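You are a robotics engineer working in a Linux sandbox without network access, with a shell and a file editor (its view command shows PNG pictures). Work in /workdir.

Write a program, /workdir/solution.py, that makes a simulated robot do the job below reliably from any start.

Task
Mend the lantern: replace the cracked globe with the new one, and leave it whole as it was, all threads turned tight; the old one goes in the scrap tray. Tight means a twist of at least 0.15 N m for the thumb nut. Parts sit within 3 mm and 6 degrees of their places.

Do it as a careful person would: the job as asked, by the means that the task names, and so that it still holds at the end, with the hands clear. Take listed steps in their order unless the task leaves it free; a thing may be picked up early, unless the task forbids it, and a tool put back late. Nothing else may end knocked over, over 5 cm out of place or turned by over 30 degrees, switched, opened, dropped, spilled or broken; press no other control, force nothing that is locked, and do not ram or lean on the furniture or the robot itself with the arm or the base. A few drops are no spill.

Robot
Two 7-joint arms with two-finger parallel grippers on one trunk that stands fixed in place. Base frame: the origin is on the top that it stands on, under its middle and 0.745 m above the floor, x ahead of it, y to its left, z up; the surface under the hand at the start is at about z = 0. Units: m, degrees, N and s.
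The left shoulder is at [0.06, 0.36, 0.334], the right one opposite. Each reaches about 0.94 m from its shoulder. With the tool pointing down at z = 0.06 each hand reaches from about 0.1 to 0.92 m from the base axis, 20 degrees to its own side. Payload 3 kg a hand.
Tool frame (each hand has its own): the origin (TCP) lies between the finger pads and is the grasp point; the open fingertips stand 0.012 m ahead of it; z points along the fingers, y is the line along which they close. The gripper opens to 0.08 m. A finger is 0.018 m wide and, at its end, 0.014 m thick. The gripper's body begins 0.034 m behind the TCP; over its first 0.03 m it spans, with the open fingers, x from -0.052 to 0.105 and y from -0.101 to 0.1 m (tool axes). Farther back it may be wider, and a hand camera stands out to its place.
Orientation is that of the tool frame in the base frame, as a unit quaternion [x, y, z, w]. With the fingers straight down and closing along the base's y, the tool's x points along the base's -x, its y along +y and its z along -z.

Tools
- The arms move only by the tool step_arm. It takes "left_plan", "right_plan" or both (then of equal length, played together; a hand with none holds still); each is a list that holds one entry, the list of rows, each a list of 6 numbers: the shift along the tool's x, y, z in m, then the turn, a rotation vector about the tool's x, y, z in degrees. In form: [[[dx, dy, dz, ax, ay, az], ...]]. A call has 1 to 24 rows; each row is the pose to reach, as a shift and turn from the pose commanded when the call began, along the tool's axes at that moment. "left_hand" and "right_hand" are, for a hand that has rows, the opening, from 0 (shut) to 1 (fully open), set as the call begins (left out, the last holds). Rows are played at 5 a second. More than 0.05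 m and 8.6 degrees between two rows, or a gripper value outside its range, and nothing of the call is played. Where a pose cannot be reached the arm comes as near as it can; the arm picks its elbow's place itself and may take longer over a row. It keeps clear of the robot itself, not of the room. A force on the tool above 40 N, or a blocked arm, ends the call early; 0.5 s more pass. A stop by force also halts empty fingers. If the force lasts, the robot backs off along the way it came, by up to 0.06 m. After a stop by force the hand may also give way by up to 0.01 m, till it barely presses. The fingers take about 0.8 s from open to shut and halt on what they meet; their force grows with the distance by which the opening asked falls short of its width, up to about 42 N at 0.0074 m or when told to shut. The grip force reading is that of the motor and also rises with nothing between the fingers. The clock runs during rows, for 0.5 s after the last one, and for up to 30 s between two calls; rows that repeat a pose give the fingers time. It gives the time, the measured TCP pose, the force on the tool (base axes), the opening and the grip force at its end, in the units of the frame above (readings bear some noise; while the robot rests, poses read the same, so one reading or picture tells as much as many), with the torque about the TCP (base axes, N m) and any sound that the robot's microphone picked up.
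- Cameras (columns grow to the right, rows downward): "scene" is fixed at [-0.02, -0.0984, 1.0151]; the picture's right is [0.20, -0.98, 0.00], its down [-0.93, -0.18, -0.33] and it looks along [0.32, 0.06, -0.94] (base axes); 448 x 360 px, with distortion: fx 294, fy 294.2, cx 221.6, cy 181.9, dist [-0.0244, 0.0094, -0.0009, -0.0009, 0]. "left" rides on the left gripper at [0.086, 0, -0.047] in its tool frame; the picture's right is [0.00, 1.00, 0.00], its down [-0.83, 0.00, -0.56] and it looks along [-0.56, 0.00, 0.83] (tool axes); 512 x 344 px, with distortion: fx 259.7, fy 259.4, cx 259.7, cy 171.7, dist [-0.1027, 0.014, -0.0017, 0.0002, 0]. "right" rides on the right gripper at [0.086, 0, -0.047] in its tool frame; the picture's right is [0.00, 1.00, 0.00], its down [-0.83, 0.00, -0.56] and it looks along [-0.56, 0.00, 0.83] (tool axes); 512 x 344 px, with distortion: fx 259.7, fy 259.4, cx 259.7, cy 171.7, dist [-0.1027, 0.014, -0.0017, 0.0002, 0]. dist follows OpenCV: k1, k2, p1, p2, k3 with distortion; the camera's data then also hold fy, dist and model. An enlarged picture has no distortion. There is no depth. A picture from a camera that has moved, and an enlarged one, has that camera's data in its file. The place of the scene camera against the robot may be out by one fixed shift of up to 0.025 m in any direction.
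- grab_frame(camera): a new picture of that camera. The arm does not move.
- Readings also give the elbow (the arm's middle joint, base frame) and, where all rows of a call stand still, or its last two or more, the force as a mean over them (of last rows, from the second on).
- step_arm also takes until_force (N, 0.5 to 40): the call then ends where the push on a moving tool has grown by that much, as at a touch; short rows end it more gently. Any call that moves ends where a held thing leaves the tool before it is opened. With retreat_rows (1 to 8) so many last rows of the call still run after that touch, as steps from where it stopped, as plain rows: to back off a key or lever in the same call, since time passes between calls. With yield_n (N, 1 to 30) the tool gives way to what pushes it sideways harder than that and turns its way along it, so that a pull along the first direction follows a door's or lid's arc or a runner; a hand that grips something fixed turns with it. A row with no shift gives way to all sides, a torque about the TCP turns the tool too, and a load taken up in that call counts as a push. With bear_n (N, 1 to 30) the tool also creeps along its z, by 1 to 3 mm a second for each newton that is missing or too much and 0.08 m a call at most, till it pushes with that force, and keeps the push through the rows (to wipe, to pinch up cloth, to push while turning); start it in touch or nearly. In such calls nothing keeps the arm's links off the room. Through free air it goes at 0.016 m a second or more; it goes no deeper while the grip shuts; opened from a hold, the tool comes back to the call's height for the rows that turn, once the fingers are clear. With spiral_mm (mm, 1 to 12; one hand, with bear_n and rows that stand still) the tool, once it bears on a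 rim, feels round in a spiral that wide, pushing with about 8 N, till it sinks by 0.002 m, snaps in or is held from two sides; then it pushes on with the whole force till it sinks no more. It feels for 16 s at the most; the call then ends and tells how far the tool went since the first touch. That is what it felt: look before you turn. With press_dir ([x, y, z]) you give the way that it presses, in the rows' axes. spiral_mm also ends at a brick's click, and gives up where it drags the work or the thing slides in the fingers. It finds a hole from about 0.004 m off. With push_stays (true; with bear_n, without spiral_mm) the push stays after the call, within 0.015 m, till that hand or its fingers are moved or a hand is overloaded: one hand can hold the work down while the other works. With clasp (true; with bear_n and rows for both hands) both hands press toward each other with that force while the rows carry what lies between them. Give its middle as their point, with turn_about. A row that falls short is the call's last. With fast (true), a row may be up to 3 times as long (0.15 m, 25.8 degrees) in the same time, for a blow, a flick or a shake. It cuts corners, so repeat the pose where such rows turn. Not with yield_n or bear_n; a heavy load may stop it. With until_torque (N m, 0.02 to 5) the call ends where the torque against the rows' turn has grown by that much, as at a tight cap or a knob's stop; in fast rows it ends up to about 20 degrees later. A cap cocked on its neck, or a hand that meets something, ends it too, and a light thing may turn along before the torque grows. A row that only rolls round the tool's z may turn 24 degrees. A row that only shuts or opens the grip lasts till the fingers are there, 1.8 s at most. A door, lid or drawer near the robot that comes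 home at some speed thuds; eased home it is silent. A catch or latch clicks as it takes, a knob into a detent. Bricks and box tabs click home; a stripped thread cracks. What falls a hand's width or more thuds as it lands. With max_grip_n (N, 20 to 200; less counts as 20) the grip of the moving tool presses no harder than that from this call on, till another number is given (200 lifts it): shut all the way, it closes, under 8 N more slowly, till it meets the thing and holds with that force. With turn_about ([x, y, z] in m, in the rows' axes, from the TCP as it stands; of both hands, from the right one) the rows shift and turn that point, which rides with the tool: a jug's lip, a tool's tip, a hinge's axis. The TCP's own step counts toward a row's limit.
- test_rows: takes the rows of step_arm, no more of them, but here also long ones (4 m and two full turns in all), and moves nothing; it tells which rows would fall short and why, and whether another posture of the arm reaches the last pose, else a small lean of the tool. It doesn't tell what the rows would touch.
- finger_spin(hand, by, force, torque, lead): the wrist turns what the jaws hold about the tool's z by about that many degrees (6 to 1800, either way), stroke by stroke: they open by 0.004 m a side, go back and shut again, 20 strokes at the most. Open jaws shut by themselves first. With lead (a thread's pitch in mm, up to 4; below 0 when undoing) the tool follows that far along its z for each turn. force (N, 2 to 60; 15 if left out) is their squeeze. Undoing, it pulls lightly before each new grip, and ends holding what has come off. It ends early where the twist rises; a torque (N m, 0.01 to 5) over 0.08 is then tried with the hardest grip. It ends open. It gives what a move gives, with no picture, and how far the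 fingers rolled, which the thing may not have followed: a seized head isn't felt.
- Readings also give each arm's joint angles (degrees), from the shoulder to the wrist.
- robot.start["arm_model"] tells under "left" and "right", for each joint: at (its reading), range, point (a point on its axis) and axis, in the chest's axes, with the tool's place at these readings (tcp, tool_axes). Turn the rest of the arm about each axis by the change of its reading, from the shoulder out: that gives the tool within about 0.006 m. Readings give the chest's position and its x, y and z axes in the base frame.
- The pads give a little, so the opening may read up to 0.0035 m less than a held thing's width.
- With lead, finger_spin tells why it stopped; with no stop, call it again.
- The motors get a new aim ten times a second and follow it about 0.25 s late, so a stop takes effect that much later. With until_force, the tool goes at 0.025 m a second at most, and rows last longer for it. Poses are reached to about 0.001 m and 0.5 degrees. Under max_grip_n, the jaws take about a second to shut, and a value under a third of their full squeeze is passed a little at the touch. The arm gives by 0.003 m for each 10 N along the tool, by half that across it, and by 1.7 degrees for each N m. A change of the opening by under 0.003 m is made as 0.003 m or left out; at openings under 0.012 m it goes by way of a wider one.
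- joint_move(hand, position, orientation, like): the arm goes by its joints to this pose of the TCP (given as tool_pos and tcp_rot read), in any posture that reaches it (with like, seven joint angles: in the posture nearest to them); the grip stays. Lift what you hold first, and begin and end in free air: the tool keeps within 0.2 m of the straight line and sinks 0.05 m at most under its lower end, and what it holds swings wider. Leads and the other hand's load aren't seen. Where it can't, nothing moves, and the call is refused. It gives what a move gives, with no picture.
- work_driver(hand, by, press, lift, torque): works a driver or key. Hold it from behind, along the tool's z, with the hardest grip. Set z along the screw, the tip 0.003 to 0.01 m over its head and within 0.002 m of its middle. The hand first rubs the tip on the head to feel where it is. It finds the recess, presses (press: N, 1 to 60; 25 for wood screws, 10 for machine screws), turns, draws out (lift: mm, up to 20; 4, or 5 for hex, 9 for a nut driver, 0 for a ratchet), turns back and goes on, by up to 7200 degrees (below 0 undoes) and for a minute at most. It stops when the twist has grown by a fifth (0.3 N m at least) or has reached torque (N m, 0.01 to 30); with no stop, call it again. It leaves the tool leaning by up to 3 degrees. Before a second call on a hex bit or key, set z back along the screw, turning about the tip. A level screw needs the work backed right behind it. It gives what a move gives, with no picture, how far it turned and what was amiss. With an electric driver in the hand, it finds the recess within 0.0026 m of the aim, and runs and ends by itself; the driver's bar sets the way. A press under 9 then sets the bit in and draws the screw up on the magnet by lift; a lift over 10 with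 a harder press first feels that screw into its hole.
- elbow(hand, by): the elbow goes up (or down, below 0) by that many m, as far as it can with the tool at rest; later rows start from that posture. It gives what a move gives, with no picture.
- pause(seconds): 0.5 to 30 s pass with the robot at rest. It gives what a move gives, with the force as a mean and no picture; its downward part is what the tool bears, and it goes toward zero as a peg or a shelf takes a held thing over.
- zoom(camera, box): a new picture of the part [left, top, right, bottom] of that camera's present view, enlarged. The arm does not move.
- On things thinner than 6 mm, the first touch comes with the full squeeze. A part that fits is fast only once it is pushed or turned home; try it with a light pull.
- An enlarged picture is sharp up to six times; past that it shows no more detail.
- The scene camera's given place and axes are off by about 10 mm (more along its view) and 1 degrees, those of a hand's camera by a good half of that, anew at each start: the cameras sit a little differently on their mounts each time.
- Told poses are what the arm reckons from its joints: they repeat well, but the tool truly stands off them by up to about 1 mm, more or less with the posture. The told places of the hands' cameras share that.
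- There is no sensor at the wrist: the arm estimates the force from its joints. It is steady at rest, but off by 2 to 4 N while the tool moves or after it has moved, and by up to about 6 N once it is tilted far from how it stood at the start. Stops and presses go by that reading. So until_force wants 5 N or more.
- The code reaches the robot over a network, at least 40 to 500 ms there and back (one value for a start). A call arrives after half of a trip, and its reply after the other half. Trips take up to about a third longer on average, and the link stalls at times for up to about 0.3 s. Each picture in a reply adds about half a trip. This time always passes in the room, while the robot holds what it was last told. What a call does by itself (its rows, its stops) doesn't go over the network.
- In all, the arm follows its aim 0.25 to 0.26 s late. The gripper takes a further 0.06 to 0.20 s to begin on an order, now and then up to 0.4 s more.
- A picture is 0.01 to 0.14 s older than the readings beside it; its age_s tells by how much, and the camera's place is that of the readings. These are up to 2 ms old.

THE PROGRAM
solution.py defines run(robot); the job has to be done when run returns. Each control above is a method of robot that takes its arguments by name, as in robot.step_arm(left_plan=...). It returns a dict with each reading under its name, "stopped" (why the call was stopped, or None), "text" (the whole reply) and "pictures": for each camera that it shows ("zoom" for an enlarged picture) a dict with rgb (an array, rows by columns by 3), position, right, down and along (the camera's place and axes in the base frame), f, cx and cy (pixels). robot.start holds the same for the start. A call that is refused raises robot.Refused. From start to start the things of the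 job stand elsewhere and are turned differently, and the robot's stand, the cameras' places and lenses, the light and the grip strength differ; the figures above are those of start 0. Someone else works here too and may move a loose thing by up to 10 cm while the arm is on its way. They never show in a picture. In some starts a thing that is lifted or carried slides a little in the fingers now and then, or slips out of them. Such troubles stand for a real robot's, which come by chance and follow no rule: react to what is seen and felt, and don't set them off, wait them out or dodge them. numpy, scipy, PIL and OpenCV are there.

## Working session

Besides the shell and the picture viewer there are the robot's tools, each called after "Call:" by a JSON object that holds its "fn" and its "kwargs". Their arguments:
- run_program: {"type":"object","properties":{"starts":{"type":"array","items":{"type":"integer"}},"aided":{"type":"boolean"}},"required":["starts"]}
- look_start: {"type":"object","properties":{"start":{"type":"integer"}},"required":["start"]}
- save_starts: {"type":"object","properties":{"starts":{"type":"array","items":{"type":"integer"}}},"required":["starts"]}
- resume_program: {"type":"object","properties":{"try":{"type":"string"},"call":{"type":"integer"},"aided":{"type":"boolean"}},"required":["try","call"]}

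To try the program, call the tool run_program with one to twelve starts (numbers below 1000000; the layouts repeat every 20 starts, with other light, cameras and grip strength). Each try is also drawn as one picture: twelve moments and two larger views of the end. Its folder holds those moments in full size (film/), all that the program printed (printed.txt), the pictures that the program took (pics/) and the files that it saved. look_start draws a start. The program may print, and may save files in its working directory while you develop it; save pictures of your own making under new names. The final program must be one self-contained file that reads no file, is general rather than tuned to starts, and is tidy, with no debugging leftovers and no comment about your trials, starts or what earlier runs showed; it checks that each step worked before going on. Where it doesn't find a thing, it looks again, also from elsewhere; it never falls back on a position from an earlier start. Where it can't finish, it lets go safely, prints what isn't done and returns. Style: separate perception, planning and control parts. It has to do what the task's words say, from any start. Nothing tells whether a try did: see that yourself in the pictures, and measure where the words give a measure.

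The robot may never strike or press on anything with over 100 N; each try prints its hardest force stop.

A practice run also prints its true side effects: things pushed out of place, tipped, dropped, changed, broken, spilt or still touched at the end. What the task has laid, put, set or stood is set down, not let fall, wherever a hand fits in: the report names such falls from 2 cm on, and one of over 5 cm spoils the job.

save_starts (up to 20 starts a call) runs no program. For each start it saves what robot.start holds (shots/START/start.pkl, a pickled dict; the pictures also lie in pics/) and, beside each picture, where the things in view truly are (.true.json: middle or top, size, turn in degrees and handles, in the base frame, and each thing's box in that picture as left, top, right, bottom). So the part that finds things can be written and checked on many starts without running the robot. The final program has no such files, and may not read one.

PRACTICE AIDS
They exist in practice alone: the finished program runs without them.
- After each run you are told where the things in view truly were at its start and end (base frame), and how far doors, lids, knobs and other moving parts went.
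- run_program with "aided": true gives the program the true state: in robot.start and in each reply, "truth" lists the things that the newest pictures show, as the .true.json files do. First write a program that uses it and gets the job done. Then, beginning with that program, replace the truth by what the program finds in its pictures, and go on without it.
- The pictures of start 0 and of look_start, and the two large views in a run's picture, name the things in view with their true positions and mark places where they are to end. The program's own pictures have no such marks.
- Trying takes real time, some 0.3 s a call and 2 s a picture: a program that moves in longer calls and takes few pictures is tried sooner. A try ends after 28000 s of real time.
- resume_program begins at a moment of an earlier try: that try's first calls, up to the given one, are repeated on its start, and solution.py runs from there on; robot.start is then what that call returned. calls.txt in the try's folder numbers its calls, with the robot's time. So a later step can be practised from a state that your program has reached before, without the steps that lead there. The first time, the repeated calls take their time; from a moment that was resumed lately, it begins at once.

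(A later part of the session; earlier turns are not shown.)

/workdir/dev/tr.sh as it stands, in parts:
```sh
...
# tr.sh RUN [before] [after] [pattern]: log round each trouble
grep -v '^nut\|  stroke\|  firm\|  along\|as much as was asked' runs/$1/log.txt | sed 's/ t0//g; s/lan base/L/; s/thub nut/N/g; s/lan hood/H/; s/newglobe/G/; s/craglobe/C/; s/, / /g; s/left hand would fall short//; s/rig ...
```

```bash
cd /workdir && sed -n 205,400p runs/041_start406/log.txt | sed 's/ t0//g; s/lan base/L/; s/thub nut/N/g; s/lan hood/H/; s/newglobe/G/; s/craglobe/C/; s/, / /g' | cut -c1-230
```

```text
  #109 [768] lantern sup 0.78 [306.4  -4.1  -0.3] yaw -41.3 tilt 0.1 
  #110 [775] held hood sup 0.85 [306.7  -3.8 192.5] yaw -41.4 tilt 0.4 in hand [ 0.4  0.4 -2.8] pitch -0.1 gap 0.0211
  #110 [775] lantern sup 0.73 [306.7  -3.1  -0.5] yaw -41.2 tilt 0.1 
  ~[787.9] r [ 0.3065 -0.0023  0.1595] yaw 229 err [0.5 0.2 4.8] F [-0.5 -0.4 1.5] Tz 0.18 gap 0.0211 q7 -173.5 stopped in row 7 (right hand): the force on the tool changed by as much as was asked; the commanded pose now l 
  #111 [788] held hood sup 0.79 [307.1  -2.3 162.3] yaw -41.2 tilt 0.1 in hand [ 0.4  0.5 -2.8] pitch -0.0 gap 0.0211
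down hood True -0.2 [-0.5 -0.4  1.5]
  #112 [797] hood sup 0.82 [306.3  -2.1 162.2] yaw -41.3 tilt 0.0 
STEP 7 screw on the first nut 796.9 real 1136
   truth L [0.306 -0.003 0.071] -42.0 | G [0.306 -0.003 0.09] 153.0 | H [0.306 -0.002 0.143] -42.0 | N [0.447 -0.336 0.007] -2.0 | N [0.446 0.417 0.007] -152.0 | C [0.333 -0.214 0.042] -120.0
  #113 [810] thumb nut sup 0.87 [446.1 416.   13.5] yaw -30.2 tilt 0.0 
grip thumb nut [0.4461 0.416 ] (np.float64(-30.0) 0.0)
  #114 [826] thumb nut sup 0.80 [446.  415.8  13.9] yaw -30.2 tilt 0.1 
pull thumb nut [-0.2  0.  -1.6] 0.0239
pull thumb nut [-0.2 -1.3 -1.3] 0.0239
  #115 [844] lantern sup 0.77 [305.6  -3.9   0.2] yaw -41.6 tilt 0.1 
  #116 [853] held thumb nut sup 0.99 [341.3 -36.1 168.3] yaw -41.6 tilt 0.2 in hand [-0.4 -0.5  0.6] pitch 0.1 gap 0.0239
  #116 [853] lantern sup 0.98 [306.   -3.1   0.2] yaw -42.4 tilt 0.0 
  ~[864.0] l [ 0.3419 -0.0355  0.1524] yaw -42 err [0.7 0.1 4.5] F [0.3 1.9 -0.1] Tz -0.04 gap 0.0239 q7 17.8 stopped in row 4 (left hand): the force on the tool changed by as much as was asked; the commanded pose now li 
  #117 [864] held thumb nut sup 0.95 [342.  -36.3 151.7] yaw -42.0 tilt 0.1 in hand [-0.6 -0.5  0.7] pitch 0.2 gap 0.0239
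down thumb nut True -0.6 [ 0.3  1.9 -0.1]
  #118 [868] thumb nut sup 0.78 [341.8 -36.2 152. ] yaw -42.4 tilt 0.0 
  #119 [872] lantern sup 0.79 [306.4  -3.1   0.2] yaw -41.7 tilt 0.2 
nut 0 0.83 [ 0.3422 -0.0359  0.1519] rise 6.03 5.87 tool [ 0.  -1.   5.6] yaw 6 [ 0.5 -0.5  0.2] 880.3
      stroke -96 off [ 0.3 -0.2  5.8] shift [-0.  -0.  -0.7] moved [-0.5 -0.2 -0.4] [-2.6 -0.1  2.3] 0.0237
nut 0 0.82 [ 0.3421 -0.036   0.1518] rise 5.91 5.71 tool [-0.4 -0.3  4.9] yaw 6 [-0.1 -0.8 -1.6] 887.5
      stroke -96 off [-0.4  0.2  4.9] shift [-0.  -0.  -0.7] moved [ 0.1  0.2 -0.3] [-0.8 -0.2  2.2] 0.0239
nut 0 0.82 [ 0.3421 -0.036   0.1516] rise 5.7 5.53 tool [ 0.1 -0.2  5.1] yaw 6 [-0.9 -0.3 -1.9] 892.6
      stroke -96 off [0.1 0.2 5.1] shift [-0.  -0.  -0.7] moved [-0.3 -0.3 -0.3] [-0.9  0.7  1.6] 0.0239
nut 0 0.83 [ 0.3421 -0.036   0.1512] rise 5.32 5.28 tool [ 0.  -0.3  5.7] yaw 6 [ 0.7 -0.9 -1.7] 897.9
      stroke -96 off [-0.   0.3  5.7] shift [0.  0.2 0. ] moved [-0.2 -0.3 -0.3] [-1.3 -0.4 -0.8] 0.0239
nut 0 0.82 [ 0.3423 -0.0358  0.1509] rise 5.0 5.01 tool [0.1 0.4 5. ] yaw 6 [-0.5  0.  -1.6] 903.3
      stroke -96 off [ 0.2 -0.4  5. ] shift [-0.   0.1  0. ] moved [-0.4  0.1  0. ] [ 2.5 -1.3 -0.7] 0.0234
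nut 0 0.82 [ 0.343  -0.0367  0.1508] rise 4.93 4.81 tool [-0.6 -0.9  5.6] yaw 6 [-0.1 -0.1 -1.3] 908.5
      stroke -96 off [-0.5  0.   5.4] shift [-0.2  0.3  0. ] moved [0.6 0.2 0.1] [ 1.3 -3.2 -0.6] 0.0237
nut 0 0.84 [ 0.3439 -0.0364  0.1505] rise 4.63 4.57 tool [-0.5  0.1  6.2] yaw 6 [-0.3  0.  -1.6] 915.1
      stroke -96 off [-0.5 -0.1  6.2] shift [-0.3  0.3  0. ] moved [ 0.2  0.3 -0.2] [-0.2  1.1  0.7] 0.0237
nut 0 0.84 [ 0.3438 -0.0368  0.15  ] rise 4.14 4.25 tool [ 0.1 -0.3  5. ] yaw 6 [ 0.3 -0.8 -1. ] 920.4
      stroke -96 off [0.1 0.3 5. ] shift [-0.3  0.3  0. ] moved [-0.5  0.   0.1] [ 1.4 -1.7 -1.3] 0.0239
nut 0 0.82 [ 0.3441 -0.0367  0.1498] rise 3.91 3.96 tool [-0.5  0.2  5. ] yaw 5 [-0.9 -0.5  0. ] 925.6
      stroke -94 off [-0.4 -0.3  5. ] shift [-0.4  0.3  0. ] moved [ 0.2  0.1 -0.2] [-0.4  0.9  0.9] 0.0239
  #129 [932] lantern sup 0.91 [309.  -4.   0.] yaw -43.2 tilt 0.2 
nut 0 0.83 [ 0.3443 -0.0373  0.1497] rise 3.82 3.74 tool [-0.5 -0.9  5.5] yaw 3 [0.6 0.3 0.2] 938.5
      stroke -92 off [-0.3 -0.2  5.3] shift [-0.4  0.4  0. ] moved [-0.1 -0.1 -0.2] [ 0.  -1.3 -0.4] 0.0239
nut 0 0.8 [ 0.3442 -0.0378  0.1493] rise 3.41 3.46 tool [-0.2 -0.5  5.8] yaw 2 [-0.1  0.5 -0.1] 944.9
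      stroke -90 off [-0.2  0.5  5.8] shift [-0.4  0.5  0. ] moved [ 0.  -0.3  0.1] [ 1.  -0.6  1. ] 0.0234
nut 0 0.81 [ 0.3444 -0.0379  0.149 ] rise 3.11 3.17 tool [0.1 0.1 5.8] yaw 1 [-0.5  0.8 -2. ] 949.7
      stroke -88 off [ 0.1 -0.1  5.8] shift [-0.4  0.5  0. ] moved [-0.3 -0.2  0.1] [ 1.  -2.2  1.4] 0.0234
nut 0 0.82 [ 0.3445 -0.0384  0.1489] rise 3.05 2.97 tool [0.2 0.1 5.1] yaw 0 [-0.4  1.1 -0.5] 954.6
      stroke -87 off [ 0.2 -0.1  5.1] shift [-0.3  0.5  0. ] moved [-0.6  0.7  0.3] [ 1.5 -2.6  0.4] 0.0237
nut 0 0.81 [ 0.345  -0.0382  0.1487] rise 2.83 2.77 tool [-0.5 -0.8  5.5] yaw -1 [ 1.3 -0.2 -1.7] 959.4
      stroke -85 off [-0.5 -0.3  5.6] shift [-0.4  0.5  0. ] moved [-0.1  0.1  0. ] [ 0.6 -2.2 -1.5] 0.0239
nut 0 0.8 [ 0.3451 -0.0387  0.1484] rise 2.58 2.55 tool [ 0.5 -0.7  5.7] yaw -1 [-0.6  0.6 -2.3] 965.9
      stroke -84 off [ 0.1 -0.3  5.7] shift [-0.4  0.5  0. ] moved [-0.4  0.1 -0.4] [ 1.   1.3 -0.2] 0.0239
nut 0 0.84 [ 0.3452 -0.0396  0.1482] rise 2.3 2.31 tool [-0.5 -0.9  4.9] yaw -2 [ 1.9 -0.2 -1.3] 972.3
      stroke -82 off [0.1 0.1 5.8] shift [-0.3  0.5  0. ] moved [-0.7  0.3  0.1] [ 1.3 -4.2 -0.3] 0.0239
nut 0 0.84 [ 0.3454 -0.0394  0.148 ] rise 2.15 2.1 tool [-0.3 -0.3  5.3] yaw -3 [ 0.7 -0.3 -0.6] 978.4
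      stroke -81 off [-0.2  0.3  5.3] shift [-0.4  0.5  0. ] moved [ 0.  -0.1 -0.2] [0.1 0.8 0.8] 0.0234
nut 0 0.83 [ 0.3455 -0.0395  0.1478] rise 1.93 1.9 tool [ 0.1 -0.   5.3] yaw -4 [ 1.2 -0.4 -1.7] 983.3
      stroke -79 off [0.1 0.  5.3] shift [-0.4  0.5  0. ] moved [-0.4  0.1  0.1] [ 1.7 -3.3 -1.4] 0.0239
  #139 [989] lantern sup 0.89 [312.2  -4.6   0.1] yaw -45.9 tilt 0.1 
nut 0 0.82 [ 0.3457 -0.0399  0.1474] rise 1.58 1.64 tool [-0.2 -0.8  5.9] yaw -7 [-0.3  0.1 -0.4] 995.7
      stroke -78 off [ 0.2 -0.   5.9] shift [-0.4  0.5  0. ] moved [-0.6 -0.2 -0.5] [ 0.1 -3.5 -1.7] 0.0237
nut 0 0.84 [ 0.346  -0.0408  0.1476] rise 1.75 1.54 tool [-0.7 -0.8  4.8] yaw -8 [ 1.1  0.1 -1.6] 1001.8
      stroke -76 off [-0.3 -0.   5.4] shift [-0.3  0.5  0. ] moved [ 0.3  0.1 -0.1] [ 1.5 -1.9 -0.7] 0.0239
nut 0 0.78 [ 0.3464 -0.0413  0.1471] rise 1.26 1.31 tool [-0.3 -0.8  5.8] yaw -8 [ 0.6  0.7 -1.9] 1007.9
      stroke -75 off [0.  0.1 5.7] shift [-0.3  0.5  0. ] moved [ 0.  -0.3  0.3] [-1.3  1.3  6.5] 0.0234
nut 0 0.83 [ 0.3466 -0.0416  0.147 ] rise 1.16 1.12 tool [ 0.1 -0.6  5.6] yaw -9 [-0.1  0.8 -0.8] 1014.1
      stroke -74 off [ 0.4 -0.3  5.4] shift [-0.3  0.5  0. ] moved [-0.2 -0.4  0. ] [ 3.1 -3.1  0.7] 0.0239
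nut 0 0.82 [ 0.3472 -0.0428  0.1469] rise 1.0 0.95 tool [-1.1 -0.5  5.5] yaw -10 [ 0.6  0.2 -2.3] 1020.3
      stroke -73 off [0.1 0.  5.5] shift [-0.3  0.5  0. ] moved [-0.6 -0.4  0.1] [ 1.2 -2.3 -1.6] 0.0234
nut 0 0.83 [ 0.347  -0.0435  0.1466] rise 0.76 0.75 tool [-0.3 -1.   5.7] yaw -10 [0.3 1.  0.3] 1026.5
      stroke -71 off [0.3 0.2 5.5] shift [-0.3  0.5  0. ] moved [-0.7 -1.  -0.1] [ 1.8 -1.4  1.2] 0.0239
nut 0 0.8 [ 0.3469 -0.0442  0.1467] rise 0.81 0.64 tool [-0.5 -0.5  4.8] yaw -11 [ 0.2  1.6 -0.7] 1032.6
      stroke -70 off [-0.1 -0.5  5.6] shift [-0.3  0.5  0. ] moved [ 0.2  0.1 -0.3] [ 1.  -1.7 -1.4] 0.0237
nut 0 0.78 [ 0.3472 -0.0448  0.1466] rise 0.79 0.57 tool [-0.7 -0.8  5.1] yaw -11 [-0.5  0.1 -1.3] 1038.8
      stroke -60 off [-0.2 -0.1  4.8] shift [-0.3  0.5  0. ] moved [-0.7  0.4 -0.1] [-3.2  2.5  0.2] 0.0234
nut 0 0.74 [ 0.3436 -0.0398  0.1462] rise 0.34 0.38 tool [5.3 3.5 6.5] yaw -12 [ 0.8  2.7 -1. ] 1044.5
STEP 8 screw on the second nut 1044.5 real 1534
   truth L [0.328 0.006 0.071] -70.0 | G [0.327 0.006 0.09] 125.0 | H [0.327 0.006 0.143] -70.0 | N [0.447 -0.336 0.007] -2.0 | N [0.344 -0.039 0.139] 154.0 | C [0.333 -0.214 0.042] -120.0
  #149 [1052] thumb nut sup 0.88 [ 445.8 -337.3   13.4] yaw 149.6 tilt 0.0 
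grip thumb nut [ 0.4458 -0.3373] (np.float64(-210.0) 0.0)
  #150 [1069] thumb nut sup 0.84 [ 446.4 -336.5   13.6] yaw 149.6 tilt 0.1 
pull thumb nut [ 1.   0.  -1.1] 0.0239
pull thumb nut [ 0.6  1.  -1.2] 0.0239
  #151 [1084] lantern sup 0.56 [307.9  -6.9   0.3] yaw -42.4 tilt 0.1 
  #152 [1096] held thumb nut sup 0.98 [271.9  25.9 168.7] yaw -42.8 tilt 0.5 in hand [ 0.3 -0.5  0.1] pitch -0.3 gap 0.0239
  #152 [1096] lantern sup 0.41 [306.8  -9.9  -0. ] yaw -44.1 tilt 0.1 
TROUBLE the lantern is not where it just was 1095.6 
   truth L [0.328 0.006 0.071] -70.0 | G [0.327 0.006 0.09] 125.0 | H [0.327 0.006 0.143] -70.0 | N [0.273 0.027 0.161] 165.0 | N [0.344 -0.039 0.139] 154.0 | C [0.333 -0.214 0.042] -120.0
  #153 [1101] lantern sup 0.59 [308.3  -7.3   0.2] yaw -42.6 tilt 0.1 
  #154 [1110] held thumb nut sup 0.99 [272.8  24.7 167.8] yaw -43.2 tilt 0.2 in hand [ 0.4 -0.6  0.1] pitch -0.3 gap 0.0239
  #154 [1110] lantern sup 0.35 [306.8  -9.1  -0.1] yaw -42.7 tilt 0.0 
TROUBLE the lantern is not where it just was 1110.5 
   truth L [0.328 0.006 0.071] -70.0 | G [0.327 0.006 0.09] 125.0 | H [0.327 0.006 0.143] -70.0 | N [0.274 0.026 0.16] 165.0 | N [0.344 -0.039 0.139] 154.0 | C [0.333 -0.214 0.042] -120.0
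  #155 [1116] lantern sup 0.56 [308.2  -7.7   0.1] yaw -41.8 tilt 0.0 
  #156 [1125] held thumb nut sup 0.98 [272.7  24.5 168.6] yaw -42.2 tilt 0.3 in hand [ 0.4 -0.5  0.1] pitch -0.2 gap 0.0239
  #156 [1125] lantern sup 0.36 [308.7  -9.2   0.1] yaw -41.7 tilt 0.0 
TROUBLE the lantern is not where it just was 1125.4 
   truth L [0.328 0.006 0.071] -70.0 | G [0.327 0.006 0.09] 125.0 | H [0.327 0.006 0.143] -70.0 | N [0.274 0.026 0.161] 166.0 | N [0.344 -0.039 0.139] 154.0 | C [0.333 -0.214 0.042] -120.0
  #157 [1131] lantern sup 0.49 [305.7  -9.4   0.2] yaw -38.5 tilt 0.1 
  #158 [1134] lantern? sup 0.89 [327.1   6.1   0.3] yaw -70.4 tilt 0.0 
  #159 [1139] lantern sup 0.77 [327.4   5.7   0.2] yaw -70.2 tilt 0.2 
  #160 [1148] held thumb nut sup 1.00 [311.1  51.3 167.7] yaw -70.3 tilt 0.2 in hand [ 0.5 -0.6  0.1] pitch -0.4 gap 0.0239
  #160 [1148] lantern sup 0.74 [326.8   5.7   0.2] yaw -70.3 tilt 0.1 
  ~[1156.1] l [0.311  0.0517 0.1529] yaw -70 err [-0.1  1.1  0.7] F [-0.1 2.8 0.0] Tz 0.09 gap 0.0239 q7 -1.2 stopped in row 23 (left hand): the force on the tool changed by as much as was asked; the commanded pose now l 
  #161 [1156] held thumb nut sup 0.99 [310.3  51.9 152.7] yaw -70.3 tilt 0.1 in hand [ 0.4 -0.6  0.2] pitch -0.3 gap 0.0239
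down thumb nut True 0.4 [-0.1  2.8  0. ]
  #162 [1160] thumb nut sup 0.84 [310.6  51.5 152.9] yaw -70.3 tilt 0.0 
  #163 [1164] lantern sup 0.80 [326.9   6.5   0.1] yaw -70.4 tilt 0.1 
nut 1 0.86 [0.3106 0.0514 0.1525] rise 6.56 6.64 tool [-0.3 -0.6  6. ] yaw -22 [ 1.1  0.1 -0.4] 1172.4
      stroke -96 off [ 0.4 -0.1  5.6] shift [-0.  -0.  -0.7] moved [-0.7  0.1 -0.5] [-1.6  1.8  1.9] 0.0239
nut 1 0.86 [0.3107 0.0514 0.1522] rise 6.32 6.11 tool [-0.2  0.3  5.1] yaw -22 [ 1.   0.1 -1.3] 1179.6
      stroke -96 off [-0.3 -0.2  5.1] shift [-0.  -0.  -0.7] moved [-0.3  0.4 -0.5] [-0.6  2.1 -1.5] 0.0239
nut 1 0.84 [0.3103 0.0513 0.152 ] rise 6.08 5.93 tool [0.2 0.1 5.4] yaw -22 [ 1.5  0.3 -1.8] 1184.7
      stroke -96 off [ 0.2 -0.2  5.4] shift [-0.  -0.  -0.7] moved [ 0.1  0.8 -0.4] [-2.   4.6 -0.4] 0.0239
nut 1 0.84 [0.3109 0.0522 0.1517] rise 5.8 5.71 tool [0.1 0.3 5.7] yaw -22 [ 0.4 -0.1 -1.3] 1190.3
      stroke -96 off [-0.  -0.3  5.7] shift [-0.  -0.  -0.7] moved [-0.2  0.4 -0.5] [-1.   4.2  3.9] 0.0234
nut 1 0.85 [0.3104 0.0526 0.1514] rise 5.51 5.47 tool [0.7 0.5 5.3] yaw -22 [ 0.9  0.9 -1.3] 1196.4
      stroke -96 off [0.2 0.1 6. ] shift [ 0.1 -0.2  0. ] moved [-0.7  0.4 -0.1] [-2.1  2.5 -1.5] 0.0234
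nut 1 0.85 [0.3101 0.0531 0.1513] rise 5.34 5.25 tool [0.4 0.4 4.9] yaw -22 [-0.3 -0.5 -1.7] 1202.9
      stroke -96 off [-0.5 -0.2  5.6] shift [ 0.1 -0.3  0. ] moved [ 0.   0.3 -0.4] [ 1.1  2.6 -1.5] 0.0239
nut 1 0.85 [0.3095 0.0529 0.151 ] rise 5.11 5.03 tool [ 0.3 -0.1  5.4] yaw -22 [ 1.6  1.1 -1.8] 1209.6
      stroke -96 off [ 0.3 -0.   5.4] shift [ 0.3 -0.2  0. ] moved [ 0.1  0.9 -0.3] [ 0.8  2.4 -0.9] 0.0239
nut 1 0.88 [0.3103 0.0541 0.1507] rise 4.81 4.78 tool [-0.3  0.8  5.6] yaw -22 [ 1.7  0.8 -1.8] 1214.8
      stroke -96 off [0.1 0.4 5.8] shift [ 0.1 -0.5  0. ] moved [ 0.2 -0.5 -0.3] [-0.6  5.5  0.5] 0.0239
nut 1 0.84 [0.3105 0.0542 0.1504] rise 4.51 4.51 tool [-0.   1.   5.5] yaw -22 [-0.1  0.9 -1.7] 1222.2
      stroke -96 off [0.3 0.4 5.5] shift [ 0.1 -0.5  0. ] moved [-0.3 -0.3 -0.2] [-0.9  3.6  0.4] 0.0234
  #173 [1230] lantern sup 0.90 [326.4   9.5   0. ] yaw -71.0 tilt 0.1 
nut 1 0.86 [0.3107 0.0544 0.15  ] rise 4.11 4.2 tool [-0.1 -0.2  5.5] yaw -23 [-0.1  0.4  0.2] 1236.9
      stroke -96 off [0.  0.2 5.5] shift [ 0.  -0.5  0. ] moved [-0.2 -0.3 -0.2] [-0.9  5.3  1.9] 0.0237
nut 1 0.85 [0.3106 0.0544 0.1498] rise 3.92 3.93 tool [0.3 0.2 5.4] yaw -24 [ 0.8  1.5 -1.3] 1242.1
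      stroke -94 off [ 0.2 -0.3  5.4] shift [ 0.  -0.5  0. ] moved [-0.8 -0.3 -0.2] [-1.3  4.   0.6] 0.0237
nut 1 0.86 [0.3102 0.0545 0.1497] rise 3.74 3.69 tool [0.4 0.  5.2] yaw -25 [ 0.1  1.8 -2.6] 1248.2
      stroke -92 off [ 0.4 -0.2  5.2] shift [ 0.1 -0.6  0. ] moved [-0.1  0.2 -0.1] [0.4 5.1 1.8] 0.0239
nut 1 0.87 [0.3106 0.0553 0.1494] rise 3.51 3.46 tool [-0.1  0.7  5.5] yaw -26 [ 0.9  0.8 -1.2] 1252.9
      stroke -90 off [0.2 0.5 5.4] shift [ 0.  -0.6  0. ] moved [-0.2 -0.1 -0.3] [-1.3  1.1 -1.4] 0.0239
nut 1 0.89 [0.3107 0.0553 0.1492] rise 3.24 3.22 tool [ 0.1 -0.   5.3] yaw -27 [ 0.1  1.6 -1.7] 1260.3
      stroke -89 off [ 0.1 -0.   5.3] shift [ 0.  -0.6  0. ] moved [-0.4  0.3 -0.5] [ 0.5  1.5 -1.1] 0.0239
nut 1 0.84 [0.3106 0.0556 0.1488] rise 2.87 2.94 tool [0.3 0.4 5.7] yaw -28 [-0.2  0.8 -1.2] 1265.1
      stroke -87 off [ 0.1 -0.5  5.7] shift [ 0.  -0.6  0. ] moved [-0.3  0.3 -0.3] [-1.9  4.3  0.4] 0.0239
nut 1 0.86 [0.3105 0.056  0.1486] rise 2.63 2.67 tool [0.  0.6 5.5] yaw -29 [-0.4  2.4 -2.2] 1270.8
      stroke -85 off [-0.2 -0.5  5.5] shift [ 0.  -0.6  0. ] moved [-0.2  0.4 -0.3] [0.3 3.7 0.4] 0.0237
nut 1 0.87 [0.3102 0.0566 0.1484] rise 2.43 2.43 tool [ 0.4 -0.1  5.9] yaw -29 [ 0.5  0.1 -1.9] 1276.7
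      stroke -83 off [ 0.4 -0.1  5.9] shift [ 0.1 -0.6  0. ] moved [-0.7 -0.3  0.3] [-0.7  3.7  0.7] 0.0231
nut 1 0.86 [0.3101 0.0567 0.1483] rise 2.34 2.25 tool [0.3 0.  5.6] yaw -30 [ 0.5  0.9 -0.9] 1281.9
      stroke -82 off [ 0.3 -0.2  5.6] shift [ 0.1 -0.6  0. ] moved [-0.8 -0.3 -0.5] [0.  4.8 1.2] 0.0239
  #183 [1288] lantern sup 0.91 [324.7  11.7  -0.2] yaw -71.3 tilt 0.1 
nut 1 0.85 [0.3097 0.0567 0.1479] rise 1.99 2.01 tool [-0.8 -0.1  5.3] yaw -31 [ 1.3  1.4 -0.5] 1294.6
      stroke -80 off [-0.1 -0.2  6.4] shift [ 0.1 -0.6  0. ] moved [-1.  -0.2 -0.3] [-0.5  4.9  0.2] 0.0239
nut 1 0.87 [0.3092 0.0568 0.1478] rise 1.83 1.81 tool [ 0.1 -0.   4.6] yaw -32 [ 0.9  0.  -1.7] 1304.3
      stroke -79 off [ 0.1 -0.   4.6] shift [ 0.2 -0.6  0. ] moved [-0.2 -0.6  0.2] [-1.2  4.4 -0.7] 0.0237
nut 1 0.84 [0.309  0.0573 0.1476] rise 1.63 1.6 tool [ 0.9 -0.1  5.5] yaw -33 [ 0.2  1.4 -0.2] 1309.8
      stroke -77 off [-0.2 -0.2  5.4] shift [ 0.2 -0.6  0. ] moved [-0.4 -0.2 -0.2] [0.4 5.3 1.6] 0.0239
nut 1 0.84 [0.3084 0.0573 0.1472] rise 1.24 1.34 tool [ 0.5 -0.2  5.5] yaw -33 [-0.1  1.  -2. ] 1317.0
      stroke -76 off [ 0.5 -0.1  5.5] shift [ 0.2 -0.5  0. ] moved [-0.2  0.3 -0.2] [-2.5  4.9  1.3] 0.0239
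nut 1 0.84 [0.309  0.0579 0.147 ] rise 1.06 1.1 tool [0.2 1.1 5.5] yaw -34 [ 0.1  0.9 -2.2] 1322.3
      stroke -74 off [-0.1 -0.   5.4] shift [ 0.2 -0.6  0. ] moved [-0.2 -0.1 -0.2] [-1.7  4.7  1.1] 0.0237
nut 1 0.85 [0.3087 0.0578 0.1467] rise 0.74 0.84 tool [ 0.3 -0.5  5.4] yaw -35 [ 0.4  1.4 -2.4] 1329.0
      stroke -72 off [0.5 0.2 5.4] shift [ 0.2 -0.6  0. ] moved [-0.7 -0.3 -0.2] [-2.1  3.7 -1.4] 0.0239
nut 1 0.83 [0.3087 0.0578 0.1465] rise 0.56 0.61 tool [-0.   0.2  5.5] yaw -36 [ 0.8  1.3 -1.5] 1333.8
      stroke -70 off [-0.1 -0.1  5.5] shift [ 0.2 -0.6  0. ] moved [-0.1 -0.9 -0.4] [ 2.1 -1.2 -1.9] 0.0239
nut 1 0.87 [0.3098 0.0537 0.1468] rise 0.87 0.58 tool [-5.1 -2.6  5.7] yaw -37 [-2.3  3.7  1.9] 1338.8
  ~[1344.0] l [0.3091 0.0555 0.1531] yaw -101 err [-1.3  1.8 -1.1] F [-1.1 1.5 -1.6] Tz -0.21 gap 0.0234 q7 24.2 stopped in row 1 (left hand): the force on the tool passed its limit at 50 N (the readings are from after the  
TROUBLE the left arm was stopped: stopped in row 1 (left hand): the force on the tool passed its limit at 50 N (the readings are from after the stop); the commanded pose is now the measured one 1344.0 
   truth L [0.311 0.006 0.072] -91.0 t1 | G [0.31 0.005 0.091] 105.0 t1 | H [0.311 0.005 0.144] -91.0 t1 | N [0.313 0.053 0.141] 99.0 t1 | N [0.311 -0.043 0.14] 133.0 t1 | C [0.333 -0.214 0.042] -120.0
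  #192 [1350] lantern sup 0.50 [326.6   9.   -0.2] yaw -71.4 tilt 0.0 
  #193 [1354] lantern? sup 0.92 [309.3   6.9   0.1] yaw -91.9 tilt 0.1 
  #194 [1359] lantern sup 0.78 [309.4   6.4   0.2] yaw -91.7 tilt 0.1 
nut 1 0.82 [0.3109 0.0542 0.1466] rise 0.7 0.62 tool [0.  0.2 6. ] yaw -57 [ 1.3  1.7 -1.3] 1365.6
      stroke -70 off [-0.2 -0.1  6. ] shift [-0.  0.  0.] moved [-0.6 -1.1  0.3] [-0.5 -1.2 -1.8] 0.0234
TROUBLE a nut is not where it just was 1370.5 
   truth L [0.267 0.013 0.074] -150.0 t5 | G [0.268 0.012 0.093] 51.0 t5 | H [0.27 0.008 0.146] -150.0 t5 | N [0.312 0.032 0.142] 38.0 t5 | N [0.229 -0.016 0.142] 74.0 t5 | C [0.333 -0.214 0.042] -120.0
  #197 [1376] lantern sup 0.32 [298.5  21.6  -0.4] yaw -104.3 tilt 0.0 
  #198 [1381] lantern? sup 0.51 [306.4 -14.4  -0. ] yaw -99.4 tilt 0.1 
   scores [0.56 0.25]
  #202 [1396] lantern? sup 0.80 [269.9  15.9   0.1] yaw -158.3 tilt 0.1 
  #203 [1399] lantern sup 0.74 [269.4  15.3   0. ] yaw -158.4 tilt 0.1 
nut 1 0.81 [0.3138 0.0331 0.1465] rise 0.55 0.47 tool [-0.3 -0.3  6.2] yaw -124 [ 0.8  0.8 -0.9] 1405.7
      stroke -25 off [0.4 0.1 6.2] shift [ 0. -0.  0.] moved [-0.5 -0.6 -0.6] [-1.7 -1.2 -1.5] 0.0234
nut 1 0.81 [0.3096 0.031  0.1467] rise 0.77 0.53 tool [-4.3 -2.7  5.1] yaw -124 [ 0.5  1.3 -1. ] 1409.7
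      stroke -46 off [-0.1  0.1  6.2] shift [0.5 0.3 0. ] moved [-1.1 -1.2 -0.1] [-3.   0.8  0.6] 0.0237
TROUBLE a nut is not where it just was 1417.6 
   truth L [0.247 0.052 0.071] 141.0 | G [0.248 0.052 0.09] -16.0 | H [0.248 0.053 0.143] 141.0 | N [0.284 0.022 0.139] -31.0 | N [0.209 0.082 0.139] 5.0 | C [0.333 -0.214 0.042] -120.0
```

View /workdir/runs/041_start406/film.png

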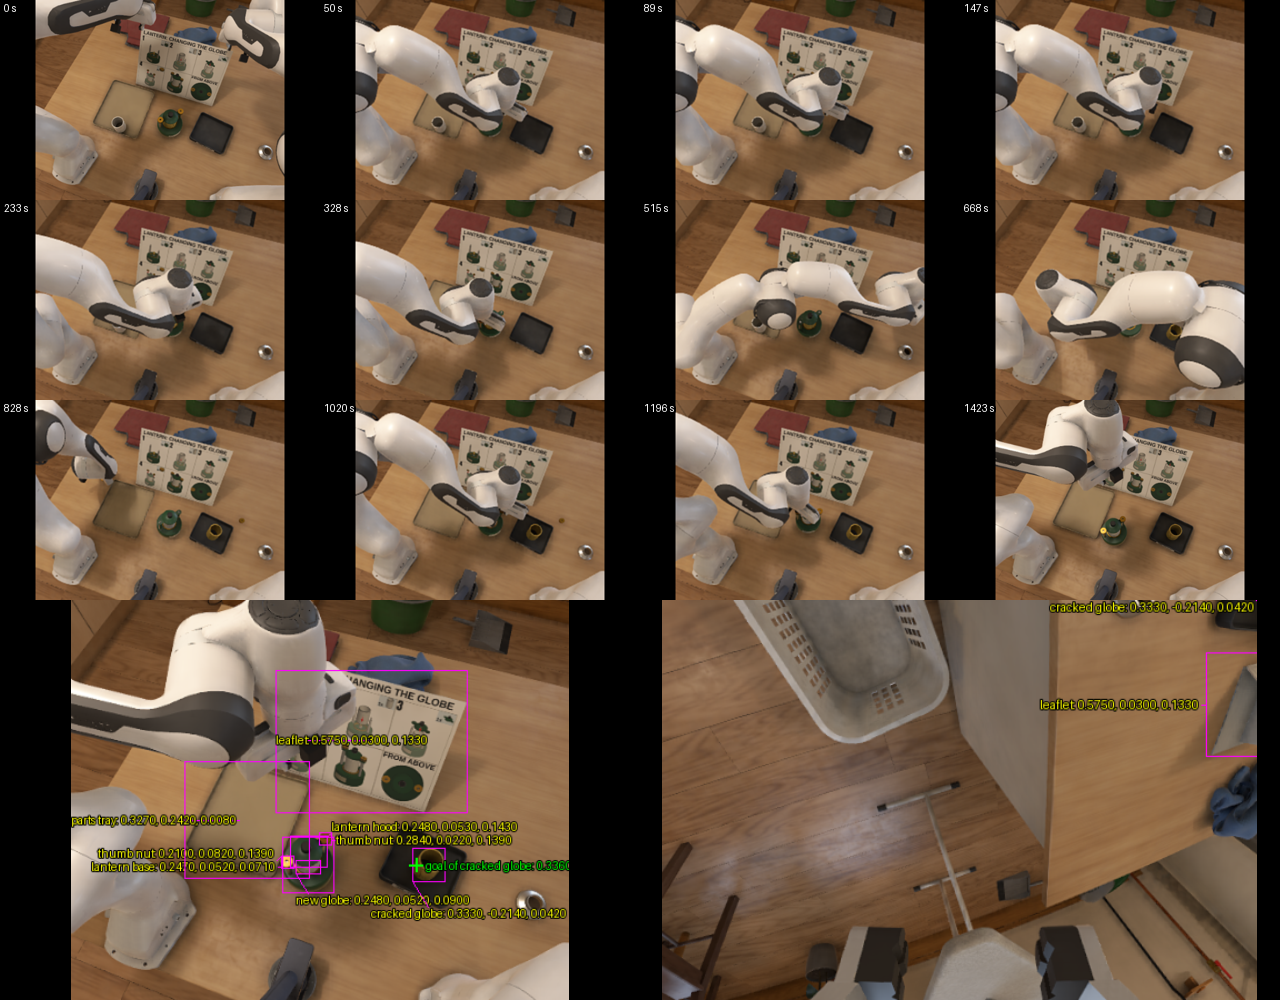

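```bash
cd /workdir && sed -n 1,30p runs/041_start406/log.txt | sed 's/ t0//g; s/lan base/L/; s/thub nut/N/g; s/lan hood/H/; s/newglobe/G/; s/craglobe/C/; s/, / /g' | cut -c1-200; echo ...; sed -n 81,95p runs/041_start406/log.txt | sed 's/ t0//g; s/lan base/L/; s/thub nut/N/g; s/lan hood/H/; s/newglobe/G/; s/craglobe/C/; s/, / /g' | cut -c1-200; cat dev/t32.py; ls -d runs/*/ | tr '\n' ' ' | fold -w 200
```

```text
   scores [0.57 0.25]
  #5 [18] lantern? sup 0.85 [309.2   2.6   7.7] yaw -48.0 tilt 0.4 
calibrate 0.84 [-0.0156 -0.0053  0.0061 -0.1935  0.1759  0.2007] [0.2952 0.0025 0.    ] -48.11230183940499 0.00019605625870415823
calibrate 0.79 [-0.0025  0.0012  0.0104 -0.0518  0.3412  0.1624] [ 0.3088 -0.0047  0.    ] -47.99148074610369 0.0002644813009255138
calibrate 0.88 [-0.0022  0.0012  0.0106 -0.1419  0.6836 -0.3547] [ 0.3098 -0.0052 -0.0002] -47.382766172023935 0.0006741415351241367
   scores [0.66 0.61 0.57 0.56 0.53 0.45 0.45 0.45 0.44 0.44 0.43 0.41 0.41 0.37 0.35 0.33 0.31 0.28 0.26 0.26 0.25 0.25 0.24 0.22 0.21]
   scores [ 0.92  0.53  0.25  0.22 25.  ]
STEP 1 take off the first nut 29.5 real 30
   truth L [0.31 -0.005 0.071] -47.0 | G [0.225 0.221 0.042] 135.0 | H [0.31 -0.005 0.143] -47.0 | N [0.278 0.03 0.139] -47.0 | N [0.343 -0.04 0.139] -47.0 | C [0.31 -0.005 0.09] -47.0
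  #9 [33] lantern sup 0.83 [310.2  -5.    0.2] yaw -47.3 tilt 0.2 
nut 0 0.82 [ 0.3417 -0.0412  0.1459] rise 0.0 0.0 tool [-0.2 -1.1  5.4] yaw -80 [-0.5  0.1  0.5] 39.6
      stroke 66 off [ 0.4 -0.1  5.7] shift [0.2 0.2 0. ] moved [0.4 0.1 0.2] [ 0.6 -0.8 -2.1] 0.0239
nut 0 0.86 [ 0.3421 -0.0411  0.1463] rise 0.43 0.27 tool [-0.4  0.5  5.3] yaw -81 [ 0.  -0.2 -0.6] 45.4
      stroke 68 off [ 0.1 -0.3  5.1] shift [0.1 0.2 0. ] moved [0.4 0.4 0.2] [ 0.1  0.  -2.1] 0.0237
nut 0 0.89 [ 0.3417 -0.0411  0.1463] rise 0.44 0.45 tool [ 0.  -0.3  5.7] yaw -82 [-0.6  0.1 -1. ] 52.3
      stroke 69 off [0.3 0.  5.7] shift [0.2 0.2 0. ] moved [0.3 0.1 0.5] [-1.   1.1  0. ] 0.0234
nut 0 0.87 [ 0.3418 -0.0412  0.1465] rise 0.6 0.63 tool [ 0.1 -0.   6. ] yaw -83 [ 0.9  1.  -1.7] 57.0
      stroke 70 off [ 0.  -0.1  6. ] shift [0.2 0.2 0. ] moved [0.7 0.  0.5] [ 1.4 -2.8 -0.8] 0.0237
nut 0 0.88 [ 0.3418 -0.0417  0.1467] rise 0.82 0.82 tool [-0.2 -0.2  5.1] yaw -83 [ 0.  -0.5 -0.4] 61.8
      stroke 72 off [0.2 0.3 5.1] shift [0.2 0.3 0. ] moved [0.3 0.2 0.2] [-0.1  0.6 -0.7] 0.0237
nut 0 0.87 [ 0.3423 -0.0413  0.1474] rise 1.51 1.19 tool [-0.   0.3  5.6] yaw -84 [ 0.3  0.2 -1.5] 66.6
      stroke 74 off [-0.3 -0.   5.6] shift [0.1 0.2 0. ] moved [ 0.4 -0.3 -0.2] [ 0.1 -0.7 -0.6] 0.0237
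nut 0 0.88 [ 0.3418 -0.0419  0.1473] rise 1.46 1.42 tool [-0.7 -0.5  5.3] yaw -85 [-0.6  1.1 -1.3] 71.5
      stroke 76 off [-0.4  0.5  6.1] shift [0.2 0.3 0. ] moved [ 0.4 -0.5  0.4] [ 0.7 -1.7 -1.6] 0.0234
nut 0 0.89 [ 0.3421 -0.0424  0.1473] rise 1.46 1.57 tool [-0.3 -0.1  5.2] yaw -86 [-0.7  0.1 -1.5] 80.0
      stroke 77 off [0.  0.3 5.2] shift [0.1 0.4 0. ] moved [ 0.1 -0.3  0.4] [ 1.6 -2.3 -1.7] 0.0239
nut 0 0.89 [ 0.342  -0.0429  0.1476] rise 1.72 1.76 tool [-0.2  0.1  5.1] yaw -87 [ 0.5 -0.2 -0.9] 84.7
      stroke 78 off [-0.1  0.1  5.1] shift [0.1 0.5 0. ] moved [0.5 0.1 0.5] [ 0.9 -2.6 -2.1] 0.0234
  #19 [90] lantern sup 0.88 [310.   -7.3   0.1] yaw -47.8 tilt 0.2 
nut 0 0.87 [ 0.3422 -0.043   0.1479] rise 2.04 2.0 tool [ 0.1 -0.4  6.2] yaw -88 [ 0.   0.6 -0.7] 97.0
...
STEP 2 take off the second nut 281.7 real 392
   truth L [0.311 -0.01 0.071] -50.0 | G [0.225 0.221 0.042] 135.0 | H [0.311 -0.01 0.143] -50.0 | N [0.281 0.026 0.139] -50.0 | N [0.446 0.417 0.007] -152.0 | C [0.31 -0.011 0.09] -51.0
  #47 [285] lantern sup 0.78 [310.9 -11.3  -0.1] yaw -49.7 tilt 0.1 
nut 1 0.86 [0.2798 0.0256 0.1459] rise 0.0 0.0 tool [0.1 0.  5.7] yaw -83 [-1.   0.1 -2. ] 292.8
      stroke 66 off [ 0.  -0.1  5.7] shift [ 0.  -0.1  0. ] moved [0.1 0.3 0.5] [-0.6  1.1 -1.5] 0.0237
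nut 1 0.88 [0.2783 0.0253 0.1461] rise 0.17 0.18 tool [ 0.  -1.   5.6] yaw -83 [-0.5  1.1 -1.3] 297.2
      stroke 67 off [-0.1  0.1  5.7] shift [0.3 0.  0. ] moved [0.5 0.2 0.6] [-0.5  1.2 -2.1] 0.0234
nut 1 0.84 [0.2778 0.0254 0.1464] rise 0.5 0.41 tool [-0.1 -0.6  5.6] yaw -84 [-0.6  0.3 -1.4] 302.9
      stroke 69 off [ 0.2 -0.   5.7] shift [ 0.4 -0.   0. ] moved [0.3 0.1 0.3] [-0.4  3.4 -0.1] 0.0234
nut 1 0.86 [0.2776 0.0254 0.1468] rise 0.88 0.7 tool [ 0.2 -0.2  5.1] yaw -85 [-0.8  0.5 -1.2] 309.1
      stroke 71 off [ 0.2 -0.2  5.1] shift [ 0.5 -0.   0. ] moved [0.4 0.4 0.2] [-0.8  0.3 -1.3] 0.0239
nut 1 0.86 [0.2773 0.0255 0.1466] rise 0.72 0.83 tool [0.1 0.1 5.6] yaw -86 [-0.2 -1.2 -1.6] 313.8
      stroke 72 off [-0.1 -0.1  5.6] shift [ 0.5 -0.   0. ] moved [0.3 0.3 0.3] [-0.4 -0.3 -1.6] 0.0237
nut 1 0.86 [0.2768 0.0255 0.1469] rise 0.97 1.01 tool [ 0.1 -0.2  5.2] yaw -86 [ 0.2  0.9 -2.1] 318.6
      stroke 73 off [ 0.2 -0.   5.2] shift [ 0.6 -0.   0. ] moved [0.5 0.3 0.5] [-2.2  3.2  0.3] 0.0239
# true turn of each nut from the moment it was set on its stud to the end (mod 360), with the twist that the program read
exec(open('/workdir/dev/lib.py').read())
import re
for run in sorted(os.path.basename(d) for p in sys.argv[1:] for d in glob.glob('runs/'+p)):
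    if not os.path.exists(f'runs/{run}/cp_9.pkl'): continue
    vs=load(run); t7=pickle.load(open(f'runs/{run}/cp_7.pkl','rb'))['clock']
    def state(v):
        T=[o for o in v['truth'] or [] if 'centre' in o]; b=[o for o in T if o['name']=='lantern base']
        if not b: return {}
        b=b[0]; out={}
        for o in T:
            d=np.array(o['centre'][:2])-b['centre'][:2]
            if o['name']=='thumb nut' and length(d)<0.052 and 0.135<o['centre'][2]<0.1465:
                out[int(d@heading(b['yaw'])>0)]=(wrap(o['yaw']-b['yaw']),o['centre'][2],b['yaw'])
        return out
    first,last={}, {}
    for v in vs:
        if v['clock']<t7: continue
        for k,s in state(v).items():
            if v['tag']=='nut' and k not in first: first[k]=s
            last[k]=s
    y0=[s for v in vs for s in state(v).values()][0][2]
    tw=re.findall(r'about (\S+) N m',open(f'runs/{run}/printed.txt').read())
    print(run,[ (int(wrap(last[k][0]-first[k][0])),first[k][1]) for k in (0,1) if k in first],tw,'lantern',int(wrap(last[0][2]-y0)))
runs/002_start10/ runs/002_start9/ runs/003_start9/ runs/004_start9/ runs/005_start9/ runs/006_start0/ runs/006_start1/ runs/006_start4/ runs/006_start9/ runs/007_start9/ runs/008_start9/ runs/009_sta
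rt9/ runs/010_start9/ runs/011_start9/ runs/012_start0/ runs/012_start1/ runs/012_start4/ runs/013_start100/ runs/013_start101/ runs/013_start102/ runs/013_start103/ runs/013_start104/ runs/013_start1
05/ runs/013_start106/ runs/013_start107/ runs/013_start108/ runs/013_start109/ runs/013_start110/ runs/013_start111/ runs/014_start101/ runs/014_start104/ runs/014_start109/ runs/015_start109/ runs/0
16_start107/ runs/016_start109/ runs/016_start110/ runs/017_start107/ runs/017_start109/ runs/017_start110/ runs/018_start105/ runs/018_start109/ runs/018_start110/ runs/019_start100/ runs/019_start10
4/ runs/019_start107/ runs/020_start104/ runs/021_start104/ runs/022_start112/ runs/022_start118/ runs/022_start121/ runs/022_start123/ runs/022_start124/ runs/022_start127/ runs/023_start118/ runs/02
3_start121/ runs/023_start124/ runs/024_start102/ runs/024_start105/ runs/024_start106/ runs/024_start108/ runs/024_start117/ runs/024_start132/ runs/025_start105/ runs/026_start105/ runs/027_start113
/ runs/027_start114/ runs/027_start115/ runs/027_start116/ runs/027_start119/ runs/027_start120/ runs/027_start129/ runs/027_start130/ runs/027_start131/ runs/028_start200/ runs/028_start201/ runs/028
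_start202/ runs/028_start204/ runs/028_start205/ runs/028_start213/ runs/028_start214/ runs/028_start215/ runs/028_start216/ runs/028_start217/ runs/028_start218/ runs/028_start219/ runs/029_start219/
 runs/030_start219/ runs/031_start219/ runs/032_start219/ runs/033_start219/ runs/034_start219/ runs/035_start219/ runs/036_start219/ runs/037_start204/ runs/037_start213/ runs/037_start219/ runs/038_
start200/ runs/038_start204/ runs/038_start219/ runs/039_start300/ runs/039_start303/ runs/039_start304/ runs/039_start306/ runs/039_start307/ runs/039_start308/ runs/039_start309/ runs/039_start310/ 
runs/039_start311/ runs/039_start312/ runs/039_start315/ runs/039_start319/ runs/040_start401/ runs/040_start402/ runs/040_start405/ runs/040_start406/ runs/040_start407/ runs/040_start408/ runs/040_s
tart411/ runs/040_start413/ runs/040_start414/ runs/040_start416/ runs/040_start417/ runs/040_start418/ runs/041_start401/ runs/041_start406/ runs/041_start408/ 
```

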